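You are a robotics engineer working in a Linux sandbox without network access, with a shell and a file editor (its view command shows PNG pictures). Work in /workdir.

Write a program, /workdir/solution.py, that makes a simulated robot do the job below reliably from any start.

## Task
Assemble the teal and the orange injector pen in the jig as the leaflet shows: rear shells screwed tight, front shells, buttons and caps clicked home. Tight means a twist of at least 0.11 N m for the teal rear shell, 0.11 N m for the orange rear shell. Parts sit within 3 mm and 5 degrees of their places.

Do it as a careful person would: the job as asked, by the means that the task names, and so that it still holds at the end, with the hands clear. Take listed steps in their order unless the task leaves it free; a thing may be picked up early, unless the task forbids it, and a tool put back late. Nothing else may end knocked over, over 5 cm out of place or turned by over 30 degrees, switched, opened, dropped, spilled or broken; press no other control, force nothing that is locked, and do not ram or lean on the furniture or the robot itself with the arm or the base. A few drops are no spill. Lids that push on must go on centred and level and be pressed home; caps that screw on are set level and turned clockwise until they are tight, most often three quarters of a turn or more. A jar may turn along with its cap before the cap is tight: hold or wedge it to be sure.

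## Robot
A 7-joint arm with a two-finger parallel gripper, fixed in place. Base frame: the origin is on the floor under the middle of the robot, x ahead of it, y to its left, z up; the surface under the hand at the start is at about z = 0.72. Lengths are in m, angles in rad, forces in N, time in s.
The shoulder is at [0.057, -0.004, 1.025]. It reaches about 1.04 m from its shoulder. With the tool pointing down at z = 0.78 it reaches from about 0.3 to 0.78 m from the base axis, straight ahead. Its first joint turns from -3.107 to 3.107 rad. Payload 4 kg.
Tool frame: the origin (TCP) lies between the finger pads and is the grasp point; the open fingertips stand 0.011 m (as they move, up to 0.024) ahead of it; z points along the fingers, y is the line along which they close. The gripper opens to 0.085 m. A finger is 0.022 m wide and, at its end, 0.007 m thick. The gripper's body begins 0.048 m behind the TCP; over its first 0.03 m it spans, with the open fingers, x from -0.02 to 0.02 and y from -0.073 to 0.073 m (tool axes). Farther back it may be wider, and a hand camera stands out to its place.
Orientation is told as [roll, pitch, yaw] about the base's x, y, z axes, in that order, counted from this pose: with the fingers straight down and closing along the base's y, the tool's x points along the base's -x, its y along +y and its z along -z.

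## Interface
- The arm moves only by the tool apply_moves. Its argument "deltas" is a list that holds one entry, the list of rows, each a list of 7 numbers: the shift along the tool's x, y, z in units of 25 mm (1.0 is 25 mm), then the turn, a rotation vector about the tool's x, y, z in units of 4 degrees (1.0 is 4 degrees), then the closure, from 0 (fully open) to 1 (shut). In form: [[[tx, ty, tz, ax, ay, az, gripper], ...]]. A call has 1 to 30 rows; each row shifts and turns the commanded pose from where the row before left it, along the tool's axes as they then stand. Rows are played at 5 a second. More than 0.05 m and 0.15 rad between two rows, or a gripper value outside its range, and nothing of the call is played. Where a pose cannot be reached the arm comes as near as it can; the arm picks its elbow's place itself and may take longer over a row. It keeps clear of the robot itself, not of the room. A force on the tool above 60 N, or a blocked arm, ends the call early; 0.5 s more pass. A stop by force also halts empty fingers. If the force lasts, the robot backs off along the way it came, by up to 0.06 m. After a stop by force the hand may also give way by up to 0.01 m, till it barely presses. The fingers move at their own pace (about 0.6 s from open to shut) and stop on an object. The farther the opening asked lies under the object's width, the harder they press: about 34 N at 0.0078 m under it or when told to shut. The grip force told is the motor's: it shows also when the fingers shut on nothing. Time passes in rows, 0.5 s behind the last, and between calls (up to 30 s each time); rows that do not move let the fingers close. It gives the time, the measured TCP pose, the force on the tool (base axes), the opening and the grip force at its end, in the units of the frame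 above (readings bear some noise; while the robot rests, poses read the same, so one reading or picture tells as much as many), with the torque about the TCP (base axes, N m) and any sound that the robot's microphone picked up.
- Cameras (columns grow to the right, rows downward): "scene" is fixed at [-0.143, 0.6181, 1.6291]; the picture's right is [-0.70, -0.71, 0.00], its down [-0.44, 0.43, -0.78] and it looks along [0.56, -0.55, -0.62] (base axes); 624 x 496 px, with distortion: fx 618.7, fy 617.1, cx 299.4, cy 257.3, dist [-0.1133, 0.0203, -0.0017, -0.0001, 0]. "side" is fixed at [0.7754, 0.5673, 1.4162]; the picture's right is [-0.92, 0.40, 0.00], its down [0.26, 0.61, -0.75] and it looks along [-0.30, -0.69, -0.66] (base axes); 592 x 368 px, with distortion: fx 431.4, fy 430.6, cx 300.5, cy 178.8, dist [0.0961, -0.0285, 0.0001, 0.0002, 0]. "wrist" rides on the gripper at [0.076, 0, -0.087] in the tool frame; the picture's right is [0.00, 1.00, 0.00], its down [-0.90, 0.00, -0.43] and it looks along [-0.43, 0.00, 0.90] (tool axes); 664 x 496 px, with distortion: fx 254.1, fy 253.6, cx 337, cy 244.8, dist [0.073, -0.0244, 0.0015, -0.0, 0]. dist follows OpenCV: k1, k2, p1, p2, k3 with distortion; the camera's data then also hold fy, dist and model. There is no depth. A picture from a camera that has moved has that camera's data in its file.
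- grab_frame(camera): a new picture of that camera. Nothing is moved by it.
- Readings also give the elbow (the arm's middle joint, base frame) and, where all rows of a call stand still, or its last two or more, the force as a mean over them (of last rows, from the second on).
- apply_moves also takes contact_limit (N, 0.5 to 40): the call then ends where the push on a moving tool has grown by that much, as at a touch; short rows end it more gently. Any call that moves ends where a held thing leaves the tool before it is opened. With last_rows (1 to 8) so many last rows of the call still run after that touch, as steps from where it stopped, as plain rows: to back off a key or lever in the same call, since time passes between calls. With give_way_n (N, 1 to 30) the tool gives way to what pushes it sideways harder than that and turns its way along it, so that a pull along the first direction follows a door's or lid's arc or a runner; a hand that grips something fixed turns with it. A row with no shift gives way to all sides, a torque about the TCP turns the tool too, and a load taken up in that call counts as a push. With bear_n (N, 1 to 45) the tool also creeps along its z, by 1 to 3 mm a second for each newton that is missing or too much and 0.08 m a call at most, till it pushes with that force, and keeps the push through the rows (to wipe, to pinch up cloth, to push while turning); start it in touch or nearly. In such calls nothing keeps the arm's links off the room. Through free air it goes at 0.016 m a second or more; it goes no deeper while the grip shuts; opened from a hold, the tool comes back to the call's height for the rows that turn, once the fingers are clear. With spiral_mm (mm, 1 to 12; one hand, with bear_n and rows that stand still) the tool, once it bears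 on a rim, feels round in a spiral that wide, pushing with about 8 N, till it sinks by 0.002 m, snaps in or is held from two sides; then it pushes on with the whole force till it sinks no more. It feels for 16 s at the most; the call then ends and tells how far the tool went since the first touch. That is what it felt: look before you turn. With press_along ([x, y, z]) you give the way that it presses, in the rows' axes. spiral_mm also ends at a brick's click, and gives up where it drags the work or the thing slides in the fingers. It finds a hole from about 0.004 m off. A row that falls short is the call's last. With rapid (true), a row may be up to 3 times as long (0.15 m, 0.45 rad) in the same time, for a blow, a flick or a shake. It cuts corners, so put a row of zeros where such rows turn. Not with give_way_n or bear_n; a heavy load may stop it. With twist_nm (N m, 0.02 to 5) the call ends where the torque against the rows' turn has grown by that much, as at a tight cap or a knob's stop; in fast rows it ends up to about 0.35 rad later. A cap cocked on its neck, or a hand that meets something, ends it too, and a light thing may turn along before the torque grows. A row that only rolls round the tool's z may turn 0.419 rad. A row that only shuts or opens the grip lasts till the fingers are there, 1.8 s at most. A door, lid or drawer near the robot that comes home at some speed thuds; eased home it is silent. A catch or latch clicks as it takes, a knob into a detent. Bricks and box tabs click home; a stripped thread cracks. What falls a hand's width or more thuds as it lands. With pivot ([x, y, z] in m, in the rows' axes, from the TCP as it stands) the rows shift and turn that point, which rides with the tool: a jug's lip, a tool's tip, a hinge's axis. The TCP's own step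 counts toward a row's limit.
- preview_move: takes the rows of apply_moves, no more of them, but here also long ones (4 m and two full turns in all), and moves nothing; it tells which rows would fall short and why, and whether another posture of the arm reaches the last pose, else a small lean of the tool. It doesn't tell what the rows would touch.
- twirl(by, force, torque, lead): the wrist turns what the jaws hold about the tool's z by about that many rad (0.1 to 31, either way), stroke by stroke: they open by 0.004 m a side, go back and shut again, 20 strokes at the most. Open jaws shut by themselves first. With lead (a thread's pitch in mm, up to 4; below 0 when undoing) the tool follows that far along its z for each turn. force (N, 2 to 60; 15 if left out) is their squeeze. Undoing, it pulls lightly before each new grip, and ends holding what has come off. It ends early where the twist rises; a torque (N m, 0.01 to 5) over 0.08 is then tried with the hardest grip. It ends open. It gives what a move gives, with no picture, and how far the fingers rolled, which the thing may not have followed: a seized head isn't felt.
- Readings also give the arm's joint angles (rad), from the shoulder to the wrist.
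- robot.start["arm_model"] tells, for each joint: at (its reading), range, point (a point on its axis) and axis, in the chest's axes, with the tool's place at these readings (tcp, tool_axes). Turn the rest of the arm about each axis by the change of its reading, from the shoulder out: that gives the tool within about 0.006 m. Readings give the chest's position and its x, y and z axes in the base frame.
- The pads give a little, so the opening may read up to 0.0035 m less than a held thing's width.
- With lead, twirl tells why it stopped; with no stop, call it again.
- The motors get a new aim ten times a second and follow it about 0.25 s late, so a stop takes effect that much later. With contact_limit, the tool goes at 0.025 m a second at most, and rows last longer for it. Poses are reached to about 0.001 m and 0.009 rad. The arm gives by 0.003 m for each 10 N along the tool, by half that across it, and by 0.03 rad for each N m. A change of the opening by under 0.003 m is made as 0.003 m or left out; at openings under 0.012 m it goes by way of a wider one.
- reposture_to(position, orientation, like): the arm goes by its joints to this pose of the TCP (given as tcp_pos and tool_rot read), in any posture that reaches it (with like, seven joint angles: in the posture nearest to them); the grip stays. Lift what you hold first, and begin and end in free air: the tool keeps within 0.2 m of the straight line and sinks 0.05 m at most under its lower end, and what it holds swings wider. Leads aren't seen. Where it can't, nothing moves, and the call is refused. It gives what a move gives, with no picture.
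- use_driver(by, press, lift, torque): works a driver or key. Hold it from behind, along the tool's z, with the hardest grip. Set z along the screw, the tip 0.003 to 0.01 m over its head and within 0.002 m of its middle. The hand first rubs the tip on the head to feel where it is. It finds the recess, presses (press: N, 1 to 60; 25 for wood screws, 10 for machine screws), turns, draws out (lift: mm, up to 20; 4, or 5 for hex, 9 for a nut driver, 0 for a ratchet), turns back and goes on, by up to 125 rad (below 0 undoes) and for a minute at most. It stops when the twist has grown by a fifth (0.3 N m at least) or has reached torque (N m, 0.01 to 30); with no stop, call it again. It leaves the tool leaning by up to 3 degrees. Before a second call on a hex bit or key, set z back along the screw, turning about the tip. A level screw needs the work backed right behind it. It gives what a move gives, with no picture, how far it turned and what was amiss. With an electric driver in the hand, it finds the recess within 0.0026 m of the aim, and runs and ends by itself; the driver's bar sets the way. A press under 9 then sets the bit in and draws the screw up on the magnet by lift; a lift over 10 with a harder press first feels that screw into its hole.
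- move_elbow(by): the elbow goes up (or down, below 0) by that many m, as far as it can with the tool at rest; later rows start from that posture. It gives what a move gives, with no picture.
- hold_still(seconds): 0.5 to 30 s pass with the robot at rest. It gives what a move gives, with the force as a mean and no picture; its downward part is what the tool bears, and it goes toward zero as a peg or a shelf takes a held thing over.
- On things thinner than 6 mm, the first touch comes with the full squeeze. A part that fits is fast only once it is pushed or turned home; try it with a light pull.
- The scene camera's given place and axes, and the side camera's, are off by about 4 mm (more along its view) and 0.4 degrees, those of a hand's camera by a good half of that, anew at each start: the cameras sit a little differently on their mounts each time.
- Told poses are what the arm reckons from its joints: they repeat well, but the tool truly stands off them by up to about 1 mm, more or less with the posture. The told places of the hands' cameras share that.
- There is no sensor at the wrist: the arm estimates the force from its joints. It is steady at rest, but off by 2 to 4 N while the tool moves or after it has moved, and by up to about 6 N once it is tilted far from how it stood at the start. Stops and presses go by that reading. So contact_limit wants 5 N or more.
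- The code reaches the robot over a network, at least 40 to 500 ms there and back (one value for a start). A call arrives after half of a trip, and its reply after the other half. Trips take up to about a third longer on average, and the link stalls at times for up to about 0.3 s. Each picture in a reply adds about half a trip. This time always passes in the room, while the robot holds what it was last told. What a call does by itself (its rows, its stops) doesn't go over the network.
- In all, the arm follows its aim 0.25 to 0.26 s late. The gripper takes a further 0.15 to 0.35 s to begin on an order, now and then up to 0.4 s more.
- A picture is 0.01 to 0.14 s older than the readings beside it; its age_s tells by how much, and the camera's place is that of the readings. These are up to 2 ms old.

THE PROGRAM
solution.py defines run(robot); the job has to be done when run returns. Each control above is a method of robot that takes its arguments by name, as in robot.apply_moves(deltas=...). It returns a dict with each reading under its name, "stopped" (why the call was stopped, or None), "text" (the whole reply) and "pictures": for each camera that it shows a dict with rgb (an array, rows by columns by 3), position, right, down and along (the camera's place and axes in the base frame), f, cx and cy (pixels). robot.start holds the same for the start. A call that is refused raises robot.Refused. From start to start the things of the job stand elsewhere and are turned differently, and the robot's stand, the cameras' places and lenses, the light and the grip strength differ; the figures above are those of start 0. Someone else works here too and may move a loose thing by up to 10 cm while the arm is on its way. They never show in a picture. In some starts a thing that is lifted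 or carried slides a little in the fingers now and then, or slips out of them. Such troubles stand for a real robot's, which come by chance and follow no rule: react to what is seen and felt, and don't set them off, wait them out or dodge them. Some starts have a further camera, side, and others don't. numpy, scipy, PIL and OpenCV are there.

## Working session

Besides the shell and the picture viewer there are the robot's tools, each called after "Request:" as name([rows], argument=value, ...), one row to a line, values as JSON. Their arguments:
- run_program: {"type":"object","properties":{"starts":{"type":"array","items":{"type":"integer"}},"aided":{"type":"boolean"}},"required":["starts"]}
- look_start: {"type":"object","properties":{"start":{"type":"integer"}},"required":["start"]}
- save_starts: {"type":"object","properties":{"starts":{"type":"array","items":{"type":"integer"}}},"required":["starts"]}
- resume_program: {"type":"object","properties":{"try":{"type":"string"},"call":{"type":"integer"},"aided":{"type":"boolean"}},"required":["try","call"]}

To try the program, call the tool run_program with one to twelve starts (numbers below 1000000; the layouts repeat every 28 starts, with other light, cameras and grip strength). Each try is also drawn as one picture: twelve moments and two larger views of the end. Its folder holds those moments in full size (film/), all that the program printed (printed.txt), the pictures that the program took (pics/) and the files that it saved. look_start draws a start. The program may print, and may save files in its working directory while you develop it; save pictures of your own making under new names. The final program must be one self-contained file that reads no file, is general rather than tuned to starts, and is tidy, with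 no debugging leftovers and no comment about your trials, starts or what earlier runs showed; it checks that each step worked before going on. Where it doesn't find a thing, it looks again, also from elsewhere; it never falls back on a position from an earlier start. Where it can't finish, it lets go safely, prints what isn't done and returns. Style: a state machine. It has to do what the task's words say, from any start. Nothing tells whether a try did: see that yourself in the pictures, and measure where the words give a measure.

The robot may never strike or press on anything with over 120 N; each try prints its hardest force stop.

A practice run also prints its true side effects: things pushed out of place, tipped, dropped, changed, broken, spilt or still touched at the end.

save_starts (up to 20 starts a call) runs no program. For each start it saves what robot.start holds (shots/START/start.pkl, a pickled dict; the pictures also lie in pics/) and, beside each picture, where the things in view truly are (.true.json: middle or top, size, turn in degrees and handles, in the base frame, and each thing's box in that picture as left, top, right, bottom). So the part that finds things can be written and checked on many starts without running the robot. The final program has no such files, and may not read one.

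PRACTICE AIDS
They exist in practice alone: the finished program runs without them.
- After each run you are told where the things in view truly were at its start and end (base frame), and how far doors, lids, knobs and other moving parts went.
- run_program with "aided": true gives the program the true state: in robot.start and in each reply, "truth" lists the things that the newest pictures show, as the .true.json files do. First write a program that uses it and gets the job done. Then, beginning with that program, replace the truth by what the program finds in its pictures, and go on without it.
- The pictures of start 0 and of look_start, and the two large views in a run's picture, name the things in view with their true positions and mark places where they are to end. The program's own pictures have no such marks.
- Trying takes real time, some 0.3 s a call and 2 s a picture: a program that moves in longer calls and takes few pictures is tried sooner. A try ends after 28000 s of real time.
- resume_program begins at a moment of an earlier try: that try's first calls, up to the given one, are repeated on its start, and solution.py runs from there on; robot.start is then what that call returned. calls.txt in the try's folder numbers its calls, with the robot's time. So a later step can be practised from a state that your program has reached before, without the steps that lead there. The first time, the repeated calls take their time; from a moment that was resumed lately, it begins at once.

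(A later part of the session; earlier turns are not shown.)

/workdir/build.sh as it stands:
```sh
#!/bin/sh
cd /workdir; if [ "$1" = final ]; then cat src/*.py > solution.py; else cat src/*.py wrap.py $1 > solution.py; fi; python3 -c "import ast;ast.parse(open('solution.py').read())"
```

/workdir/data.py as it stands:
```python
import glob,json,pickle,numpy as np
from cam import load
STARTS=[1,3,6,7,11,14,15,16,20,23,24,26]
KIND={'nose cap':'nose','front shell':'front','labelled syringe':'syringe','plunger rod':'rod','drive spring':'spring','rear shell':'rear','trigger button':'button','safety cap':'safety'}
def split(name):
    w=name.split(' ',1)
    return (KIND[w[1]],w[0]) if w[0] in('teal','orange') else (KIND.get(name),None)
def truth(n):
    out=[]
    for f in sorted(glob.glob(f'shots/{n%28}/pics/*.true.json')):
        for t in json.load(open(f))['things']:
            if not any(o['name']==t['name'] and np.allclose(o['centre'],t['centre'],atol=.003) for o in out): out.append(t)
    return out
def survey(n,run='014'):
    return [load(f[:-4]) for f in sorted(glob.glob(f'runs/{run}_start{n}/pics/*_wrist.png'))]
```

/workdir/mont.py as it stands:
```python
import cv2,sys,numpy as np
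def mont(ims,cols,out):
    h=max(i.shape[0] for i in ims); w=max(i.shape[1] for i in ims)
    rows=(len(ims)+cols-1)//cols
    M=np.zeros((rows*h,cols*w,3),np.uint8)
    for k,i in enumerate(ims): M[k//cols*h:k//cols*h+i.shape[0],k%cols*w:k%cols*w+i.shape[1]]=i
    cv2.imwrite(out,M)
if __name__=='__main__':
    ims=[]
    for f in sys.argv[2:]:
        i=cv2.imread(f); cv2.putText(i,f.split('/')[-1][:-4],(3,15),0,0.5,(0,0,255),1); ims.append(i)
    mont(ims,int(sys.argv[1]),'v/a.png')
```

```bash
cd /workdir && cat src/3_scene.py wrap.py dev.py
```

```text
# ---------------------------------------------------------------- finding things

TRAY_HALF = np.array([85, 85]) * MM
JIG_HALF = np.array([85, 40]) * MM
NEST_GAP = 90 * MM
CLUTTER_CELL = 5 * MM
TRAY_PLACES = (  # where on a tray (mm), the post that stands there, and the part that usually does
    ((-62, -60), "low ring", "nose cap"), ((0, -60), "stud", "safety cap"),
    ((-62, 0), "peg", None), ((0, 0), "short tube", None), ((62, 0), "tall tube", None),
    ((-62, 60), "stud", "trigger button"), ((0, 60), "socket", "front shell"), ((62, 60), "socket", "rear shell"))


def find_trays(views):
    """The two dark squares on the table."""
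    cell = 2 * MM
    xy = grid(cell)
    dark = mosaic(views, [view.looks["dark"] for view in views], xy, PLATE)
    table = mosaic(views, [view.looks["table"] for view in views], xy, PLATE)
    size = int(np.hypot(*dark.shape))
    inner, outer = (2 * int((TRAY_HALF[0] + more) / cell) + 1 for more in (0, 8 * MM))
    found = []
    for heading in np.arange(0, np.pi / 2, 0.02):
        spin = turn(UP * heading)[1::-1, 1::-1]
        to_grid = np.c_[spin, np.array(dark.shape[::-1]) / 2 - spin @ (size / 2, size / 2)]
        d, t = (cv2.warpAffine(m, to_grid, (size, size), flags=cv2.INTER_LINEAR | cv2.WARP_INVERSE_MAP)
                for m in (dark, table))
        rim = cv2.blur(t, (outer, outer)) * outer ** 2 - cv2.blur(t, (inner, inner)) * inner ** 2
        score = cv2.blur(d - 2 * t, (inner, inner)) + 0.5 * rim / (outer ** 2 - inner ** 2)
        for _ in COLOURS:
            _, top, _, at = cv2.minMaxLoc(score)
            found.append((top, Plate(AREA[0] + ((to_grid @ (*at, 1))[::-1] + 0.5) * cell, heading, TRAY_HALF)))
            cv2.circle(score, at, inner, -1, -1)
    trays = []
    for top, tray in sorted(found, key=lambda f: -f[0]):
        if top > 0.8 and all(other.outside(tray.middle) > 0.06 for other in trays):
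            trays.append(tray)
    return trays[:2]


def floor_at(xy, plates):
    """The height of what a thing at these places rests on."""
    raised = np.zeros(xy.shape[:-1], bool)
    for plate in plates:
        raised |= plate.outside(xy) < 3 * MM
    return np.where(raised, PLATE, TABLE)


def candidates(kind, colour, xy, floor, axes, views, frees, count):
    """The poses of a thing at places xy, with one of the axes, that match the pictures best."""
    shape = SHAPES[kind]
    signs = [cv2.dilate(view.looks[colour or "pale"] & free, disc(8 if colour else 1)) for view, free in zip(views, frees)]
    kept, centres, score = {}, [], []
    for axis in axes:
        lift = round(shape.length / 2 * abs(axis[2]) + shape.radius * np.hypot(axis[0], axis[1]), 4)
        if lift not in kept:
            kept[lift] = at_height(xy, floor + lift)[mosaic(views, signs, xy, floor + lift) > 0.4]
        match, seen = likeness(kind, colour, kept[lift], np.tile(axis, (len(kept[lift]), 1)), views, frees)
        centres.append(kept[lift])
        score.append(match * ramp(seen, 0.1, 0.4))
    axes = np.repeat(axes, [len(some) for some in centres], 0)
    centres, score = np.concatenate(centres), np.concatenate(score)
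    things = []
    while len(things) < count and len(score) and score.max() > 0.25:
        i = score.argmax()
        things.append(Thing(kind, colour, centres[i] - axes[i] * shape.length / 2, axes[i].copy()))
        score[(np.linalg.norm(centres - centres[i], axis=1) < 12 * MM) & (axes @ axes[i] > 0.8)] = 0
    return things


def nearest_views(views, point, count=5):
    showing = [view for view in views if sample(view.clear, view.project(point[None]))[0] > 0]
    return sorted(showing, key=lambda view: np.linalg.norm(view.eye - point))[:count]


def overlap(a, b):
    """Whether two things would run into each other."""
    for one, other in ((a, b), (b, a)):
        points, bands = one.skin(4 * MM, -2 * MM), other.bands
        h = (points[:, None] - bands[:, :3]) @ other.axis
        out = np.linalg.norm(np.cross(points - other.base, other.axis), axis=1)[:, None]
        if not one.shape.hole and ((h > 0) & (h < bands[:, 6]) & (out < bands[:, 7] - MM) & (out > other.shape.hole)).any():
            return True
    return False


def freedom(thing):
    """The moves that are open to a thing that rests on something."""
    if abs(thing.axis[2]) > 0.999:
        return SLIDING
    return twists(np.diag([4, 4, 2.5]) * MM, [0.2 * UP, 0.1 * unit(np.cross(thing.axis, UP))])


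STANDING = UP[None]
LYING = level(np.arange(0, 2 * np.pi, np.pi / 10))
ANY_WAY = np.r_[STANDING, LYING, -STANDING]
MATCH = 0.36                                # the least rating of a thing that is there


class Scene:
    """What is known of the table: plates, posts, nests, loose parts, the pens so far, and a map of all else."""

    def __init__(self):
        self.mount = np.zeros(6)
        self.plates, self.posts, self.loose = [], [], []
        self.nests = {}
        self.pens = {colour: [] for colour in COLOURS}
        self.clutter = np.full(grid(CLUTTER_CELL).shape[:2], TABLE, np.float32)
        self.table = np.ones(self.clutter.shape, bool)

    def parts(self):
        return self.loose + sum(self.pens.values(), [])

    def things(self, but=None):
        return [thing for thing in self.posts + list(self.nests.values()) + self.parts() if thing is not but]

    def missing(self):
        """The parts, as (kind, colour), whose place is not known."""
        wanted = [(kind, None if kind in COLOURLESS else colour) for kind in PARTS for colour in COLOURS]
        for part in self.parts():
            wanted.remove((part.kind, part.colour))
        return wanted

    def forget(self, part):
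        for parts in (self.loose, *self.pens.values()):
            if part in parts:
                parts.remove(part)

    def rate(self, thing, views, frees, others, moves=None):
        """Fits a thing to the pictures and gives how well it then matches them, in colour and in edges."""
        moves = freedom(thing) if moves is None else moves
        edges = fit([([thing], moves)], nearest_views(views, thing.centre), others)[0]
        colour, seen = likeness(thing.kind, thing.colour, thing.centre[None], thing.axis[None], views, frees)
        thing.dbg = (round(float(colour[0]), 2), round(float(edges), 2), round(float(seen[0]), 1))
        return np.sqrt(max(colour[0], 0) * edges) * ramp(seen[0], 0.1, 0.4)

    def recognise(self, thing, views, moves=None):
        """Rates a thing among those that are known."""
        others = self.things(but=thing)
        return self.rate(thing, views, [view.without(others) for view in views], others, moves)

    def find(self, wanted, views, xy, axes):
        """Looks at the places xy for things of the wanted (kind, colour); gives those that match well enough."""
        known = self.things()
        frees = [view.without(known) for view in views]
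        floor = floor_at(xy, self.plates)
        rated = []
        for kind, colour in sorted(set(wanted), key=str):
            ways = axes[:1 + len(LYING) // 2] if kind in COLOURLESS else axes    # both ends of these look alike
            for thing in candidates(kind, colour, xy, floor, ways, views, frees, wanted.count((kind, colour)) + 3):
                rated.append((self.rate(thing, views, frees, known), thing))
        wanted, found = list(wanted), []
        self.rated = rated
        for score, thing in sorted(rated, key=lambda r: -r[0]):
            solid = [t for t in known + found if t not in self.posts]
            if score > MATCH and (thing.kind, thing.colour) in wanted and not any(overlap(thing, t) for t in solid):
                wanted.remove((thing.kind, thing.colour))
                found.append(thing)
                thing.score = score
        return found

    def find_jig(self, views, xy):
        """The teal and the orange ring that lie as far apart as the nests do."""
        clears = [view.clear for view in views]
        teal, orange = ([(self.rate(ring, views, clears, []), ring)
                         for ring in candidates("nest", colour, xy, np.full(len(xy), PLATE), STANDING, views, clears, 4)]
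                        for colour in COLOURS)
        pairs = [(p + q, a, b) for p, a in teal for q, b in orange
                 if abs(np.linalg.norm(a.base - b.base) - NEST_GAP) < 6 * MM]
        if pairs:
            self.nests = dict(zip(COLOURS, max(pairs, key=lambda pair: pair[0])[1:]))
        return bool(pairs)

    def occupied(self, views):
        """The places on the table at which something may stand or lie."""
        xy = grid(CLUTTER_CELL)
        green = cv2.erode(np.uint8(mosaic(views, [view.looks["table"] for view in views], xy, TABLE) > 0.6), disc(3))
        self.table = cv2.fillConvexPoly(np.zeros_like(green), cv2.convexHull(cv2.findNonZero(green)), 1) > 0
        taken = mosaic(views, [cv2.dilate(~view.bare, disc(3)) for view in views], xy, floor_at(xy, self.plates) + 5 * MM)
        bulk = cv2.dilate(cv2.erode(np.uint8(taken > 0.4), disc(10)), disc(8))
        places = xy[(taken > 0.4) & (cv2.dilate(np.uint8(self.table), disc(3)) > bulk)]
        return (places[:, None] + np.array([(1, 1), (1, -1), (-1, 1), (-1, -1)]) * CLUTTER_CELL / 4).reshape(-1, 2)

    def lay_out(self, views):
        """Finds the trays and the jig, and the error of the camera's mount."""
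        self.plates = find_trays(views)
        for view in views:
            view.know_plates(self.plates)
        xy = self.occupied(views)
        if len(self.plates) < 2 or not self.find_jig(views, xy):
            return False
        shells = [(kind, colour) for kind in ("front shell", "rear shell") for colour in COLOURS]
        self.calibrate(views, self.find(shells, views, xy, STANDING))
        teal, orange = (self.nests[colour].base[:2] for colour in COLOURS)
        self.plates = find_trays(views) + [Plate((teal + orange) / 2, np.arctan2(*(teal - orange)[::-1]), JIG_HALF)]
        return len(self.plates) == 3

    def take_stock(self, views):
        """Keeps the loose parts that are still where they were, and looks for those that are missing."""
        for view in views:
            view.know_plates(self.plates)
        self.loose = [part for part in self.loose if self.recognise(part, views) > MATCH]
        xy = self.occupied(views)
        if not self.posts:
            self.loose += self.find([want for want in self.missing() if want[1]], views, xy, STANDING)
            self.calibrate(views, self.loose)
            self.set_posts()
        self.loose += self.find(self.missing(), views, xy, ANY_WAY)
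        self.map_clutter(views)

    def calibrate(self, views, parts):
        """Corrects the camera's mount and the places of the nests and of standing parts, all at once."""
        things = list(self.nests.values()) + [part for part in parts if part.axis[2] > 0.999 and part.kind != "spring"]
        fit([([thing], SLIDING) for thing in things], views, mount=self.mount, blurs=(4, 3, 2, 1.3, 0.9, 0.6, 0.5, 0.5))

    def set_posts(self):
        """Puts the posts on the trays, each turned and mirrored the way that its parts show."""
        self.posts = []
        places = np.array([place for place, _, _ in TRAY_PLACES]) * MM
        for tray in self.plates[:2]:
            ways = [tray.place(places[:, ::swap] * (sx, sy)) for swap in (1, -1) for sx in (1, -1) for sy in (1, -1)]
            votes = [sum(part.kind == kind and np.linalg.norm(part.base[:2] - xy) < 25 * MM
                         for xy, (_, _, kind) in zip(way, TRAY_PLACES) for part in self.loose) for way in ways]
            for way, vote in zip(ways, votes):
                if vote == max(votes):
                    self.posts += [Thing(post, None, np.r_[xy, PLATE], UP) for xy, (_, post, _) in zip(way, TRAY_PLACES)]

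    def map_clutter(self, views):
        """The height of whatever else stands on the table: the space through which nothing known is seen."""
        xy = grid(CLUTTER_CELL)
        known = self.things()
        through = [cv2.morphologyEx(view.bare | ~view.without(known, 2 * MM), cv2.MORPH_CLOSE, disc(1))
                   for view in views]
        through = [cv2.erode(packed(t > 127), disc(1)) & view.clear for t, view in zip(through, views)]
        self.clutter[:] = TABLE
        filled = self.table
        for z in np.arange(PLATE + 5 * MM, 1.0, 0.01):
            reached = filled | np.roll(filled, int(z > 0.75), 0)
            points = at_height(xy[reached], z)
            passes = sum(sample(t, view.project(points)) > 0.5 for t, view in zip(through, views))
            filled = np.zeros_like(filled)
            filled[reached] = passes < (2 if z < 0.8 else 1)
            self.clutter[filled] = z + 0.01


# ======== dev wrapper ========
import pickle as _pk, time as _time, copy as _copy
_T = {'t': 0, 'n': 0, 'pic': 0, 'truth': [], 'state': ''}
_NAMES = {'syringe': 'labelled syringe', 'spring': 'drive spring'}
def _r(v, k=1e3, d=1): return np.round(np.asarray(v, float) * k, d).tolist()
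def _true(th):
    nm = ((th.colour + ' ') if th.colour else '') + _NAMES.get(th.kind, th.kind)
    c = [t for t in _T['truth'] if t['name'] == nm]
    if not c: return ''
    t = min(c, key=lambda t: np.linalg.norm(np.array(t['centre']) - th.centre))
    return f"true-est {_r(np.array(t['centre']) - th.centre)} tilt {t['tilt']} yaw {t['yaw']}"
class _Robot:
    def __init__(s, r): s.r = r; s.start = r.start; s.Refused = r.Refused
    def __getattr__(s, name):
        def call(**kw):
            rep = getattr(s.r, name)(**kw); _T['n'] += 1
            if 'truth' in rep and name == 'grab_frame': _T['truth'] = rep['truth']
            if 'time' in rep: _T['t'] = rep['time']
            opts = {k: v for k, v in kw.items() if k not in ('deltas', 'camera', 'press_along')}
            if name != 'grab_frame' and (opts or rep['stopped'] or rep.get('heard') or len(kw['deltas'][0]) == 1):
                print(f"      call {_T['n']} t {_T['t']} rows {len(kw.get('deltas', [[]])[0])} {opts if name == 'apply_moves' else name} p {_r(rep['tcp_pos'])} F {rep['contact_force']} Mz {rep['moment'][2]} w {_r(rep['width'])} ff {rep['finger_force']} {rep.get('heard', '')} {(rep['stopped'] or '')[:110]}")
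            return rep
        return call
def _wrap(cls, name, after):
    f = getattr(cls, name)
    def g(self, *a, **k):
        out = f(self, *a, **k); after(self, out, *a); return out
    g.__name__ = name; setattr(cls, name, g)
def _state(name):
    f = getattr(Job, name)
    def g(self):
        _T['state'] = name
        print(f"{name} [call {_T['n']} t {_T['t']} cpu {_time.process_time():.0f}] {self.todo[0] if self.todo and name == 'choose' else ''}")
        out = f(self)
        if name == 'choose' and out and out.__name__ == 'approach':
            m = self.move; a, b = stance_of(np.array([m.pick.pose, m.place.pose]))
            print(f"   {m.part} at {_r(m.part.centre, d=0)} ax {_r(m.part.axis, 1, 2)} -> {_r(m.goal.base, d=0)} ax {_r(m.goal.axis, 1, 2)} tilt {np.degrees(np.arctan2(m.grip.axis[0], -m.grip.axis[2])):.0f} base {_r(m.grip.base, d=0)} room {_r([m.pick.opening - m.width, m.place.opening - m.width], d=0)} drop {_r(m.place.drop)} pick {_r(a[3:], 1, 2)} place {_r(b[3:], 1, 2)}")
        if name == 'survey':
            print('   mount', _r(self.scene.mount), 'missing', self.scene.missing(), 'posts', len(self.scene.posts))
            for p in self.scene.loose: print('    ', p, _r(p.centre, d=0), _r(p.axis, 1, 2), getattr(p, 'dbg', ''))
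        return out
    g.__name__ = name; setattr(Job, name, g)
for _n, _f in list(vars(Job).items()):
    if callable(_f) and _f.__code__.co_argcount == 1 and _n not in ('__init__', 'run', 'look', 'body', 'require_hold', 'holds'): _state(_n)
def _looked(arm, view, *a):
    _T['pic'] += 1; j = _T['job']; S = j.scene
    _pk.dump(dict(state=_T['state'], call=_T['n'], pose=arm.pose, opening=arm.opening, eye=view.told_eye, mount=S.mount, plates=S.plates, posts=S.posts, loose=S.loose, nests=S.nests, pens=S.pens, held=j.held, move=j.move, todo=j.todo, truth=_T['truth']) | {'v': 1}, _Pickle(f"ctx/{_T['pic']:03d}.pkl"))
class _Pickle:
    def __init__(s, path): s.f = open(path, 'wb', buffering=0)
    def write(s, b): return s.f.write(b)
def _plain(o):
    if isinstance(o, (Thing, Plate, Move, Spot)): return (type(o).__name__, {k: _plain(v) for k, v in vars(o).items()})
    if isinstance(o, list): return [_plain(v) for v in o]
    if isinstance(o, dict): return {k: _plain(v) for k, v in o.items()}
    return o
def _looked(arm, view, *a):
    _T['pic'] += 1; j = _T['job']; S = j.scene
    with open('ctx.pkl', 'ab') as f:
        _pk.dump(_plain(dict(pic=_T['pic'], state=_T['state'], call=_T['n'], pose=arm.pose, opening=arm.opening, eye=view.told_eye, mount=S.mount, plates=S.plates, posts=S.posts, loose=S.loose, nests=S.nests, pens=S.pens, held=j.held, move=j.move, todo=j.todo, truth=_T['truth'])), f)
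_wrap(Arm, 'look', _looked)
_wrap(Scene, 'recognise', lambda s, out, th, *a: _T['state'] != 'survey' and print(f"   pic {_T['pic']} recognise {th} {out:.2f} {th.dbg} base {_r(th.base)} {_true(th)}"))
_wrap(Job, 'sight_held', lambda j, out, *a: print(f"   pic {_T['pic']} held seen-held {_r(out[0].base - j.held.base)} axis {_r(out[0].axis - j.held.axis, 57.3)} share {out[1]:.2f} {_true(j.held.moved(j.arm.pose))}"))
_wrap(Job, 'sight_pen', lambda j, out, v, c: print(f"   pic {_T['pic']} pen {_r(j.scene.nests[c].base[:2])} share {out:.2f} " + ' | '.join(_true(p) for p in j.scene.pens[c] if p.kind[-5:] == 'shell')))
def _probe(arm, out, poses, *a):
    if len(poses) and _T['truth']:
        T = arm.robot.r.grab_frame(camera='scene')['truth']; c = _T['job'].todo[0][1]
        g = {t['name'].split()[1]: t for t in T if t['name'].startswith(c)}
        if 'rear' in g and 'front' in g: print('      probe rear z', g['rear']['centre'][2], 'yaw', g['rear']['yaw'], 'front', g['front']['yaw'], 'rel', (g['rear']['yaw'] - g['front']['yaw'] + 180) % 360 - 180, 'tilt', g['rear']['tilt'])
_wrap(Arm, 'bear', _probe)
def run(robot):
    import traceback
    cv2.setNumThreads(1)
    _T['job'] = job = Job(_Robot(robot))
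    try: job.run()
    except Exception: print(traceback.format_exc())
    print('END', _T['t'], 'cpu', _time.process_time(), '\n' * 3000)
import glob,time,sys
for f in sorted(glob.glob('/workdir/src/*.py')): exec(compile(open(f).read(),f,'exec'))
from data import *
from mont import mont
def tool_of(p):
    y=np.array(p['right']); z=unit(-0.429*np.array(p['down'])+0.9033*np.array(p['along'])); R=np.c_[np.cross(y,z),y,z]
    return np.array(p['position'])-R@[0.076,0,-0.087],R
def view_of(p,opening=0.085,mount=np.zeros(6)): return View(p,frame(*tool_of(p)[::-1]),opening,mount)
NAME={'nose':'nose cap','front':'front shell','syringe':'syringe','rod':'plunger rod','spring':'spring','rear':'rear shell','button':'trigger button','safety':'safety cap'}
def true_things(T):
    out=[]
    for t in T:
        k,c=split(t['name'])
        if k is None: continue
        th=Thing(NAME[k],c,np.zeros(3),UP.copy()); th.base=np.array(t['centre'])-UP*th.shape.length/2; th.tilt=t['tilt']; th.yaw=t['yaw']; out.append(th)
    return out
def bgr(v): return np.clip(v.image[...,::-1],0,255).astype(np.uint8).copy()
def draw(v,things,s=1,im=None):
    im=cv2.resize(bgr(v),None,fx=s,fy=s,interpolation=cv2.INTER_CUBIC) if im is None else im
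    for t in things:
        P,_=edge_points(v,t,[])
        for x,y in (v.project(P)+0.5)*s-0.5: cv2.circle(im,(int(round(x)),int(round(y))),0,(255,0,255),-1)
    return im
import pickle
def _obj(o):
    if isinstance(o,tuple) and len(o)==2 and o[0] in('Thing','Plate','Move','Spot'):
        x=object.__new__(globals()[o[0]]); x.__dict__.update({k:_obj(v) for k,v in o[1].items()}); return x
    if isinstance(o,list): return [_obj(v) for v in o]
    if isinstance(o,dict): return {k:_obj(v) for k,v in o.items()}
    return o
class Ctx(dict):
    __getattr__=dict.__getitem__
    def picture(s): return load(s.file)
    def view(s,know=True,mount=None):
        v=View(s.picture(),s.pose,s.opening,s.mount if mount is None else mount)
        if know: v.know_plates(s.plates)
        return v
    def scene(s):
        S=Scene(); S.mount,S.plates,S.posts,S.loose,S.nests,S.pens=s.mount.copy(),s.plates,s.posts,s.loose,s.nests,s.pens; return S
def ctxs(run):
    d=glob.glob(f'/workdir/runs/{run}')[0]; out={}; files=sorted(glob.glob(d+'/pics/*_wrist.png'),key=lambda f:int(f.split('/')[-1].split('_')[0]))[1:]
    with open(d+'/ctx.pkl','rb') as f:
        while True:
            try: c=Ctx(_obj(pickle.load(f)))
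            except EOFError: break
            if c.pic<=len(files): c['file']=files[c.pic-1][:-4]; c['run']=run; out[c.pic]=c
    return out
def crop(c,things,s=3,size=(200,260),at=None):
    v=c.view(False); im=draw(v,things,s); x,y=np.int32(v.project((things[0].centre if at is None else at)[None])[0]*s); w,h=size[0]*s//2,size[1]*s//2
    im=cv2.copyMakeBorder(im,h,h,w,w,0); im=im[max(y,0):max(y,0)+2*h,max(x,0):max(x,0)+2*w].copy(); cv2.putText(im,f'{c.pic} {c.state}',(5,20),0,0.6,(0,255,255),2); return im
def sheet(ims,cols,path='v/a.png'):
    h=max(i.shape[0] for i in ims); w=max(i.shape[1] for i in ims); out=np.zeros((h*-(-len(ims)//cols),w*cols,3),np.uint8)
    for k,i in enumerate(ims): out[k//cols*h:k//cols*h+i.shape[0],k%cols*w:k%cols*w+i.shape[1]]=i
    cv2.imwrite(path,out)
```

```bash
cd /workdir && ./build.sh && free -m && df -h /workdir | tail -1
```

```text
               total        used        free      shared  buff/cache   available
Mem:            3984         340        3484          13         383        3644
Swap:              0           0           0
/dev/vda        252G  2.1G   80G   3% /
```

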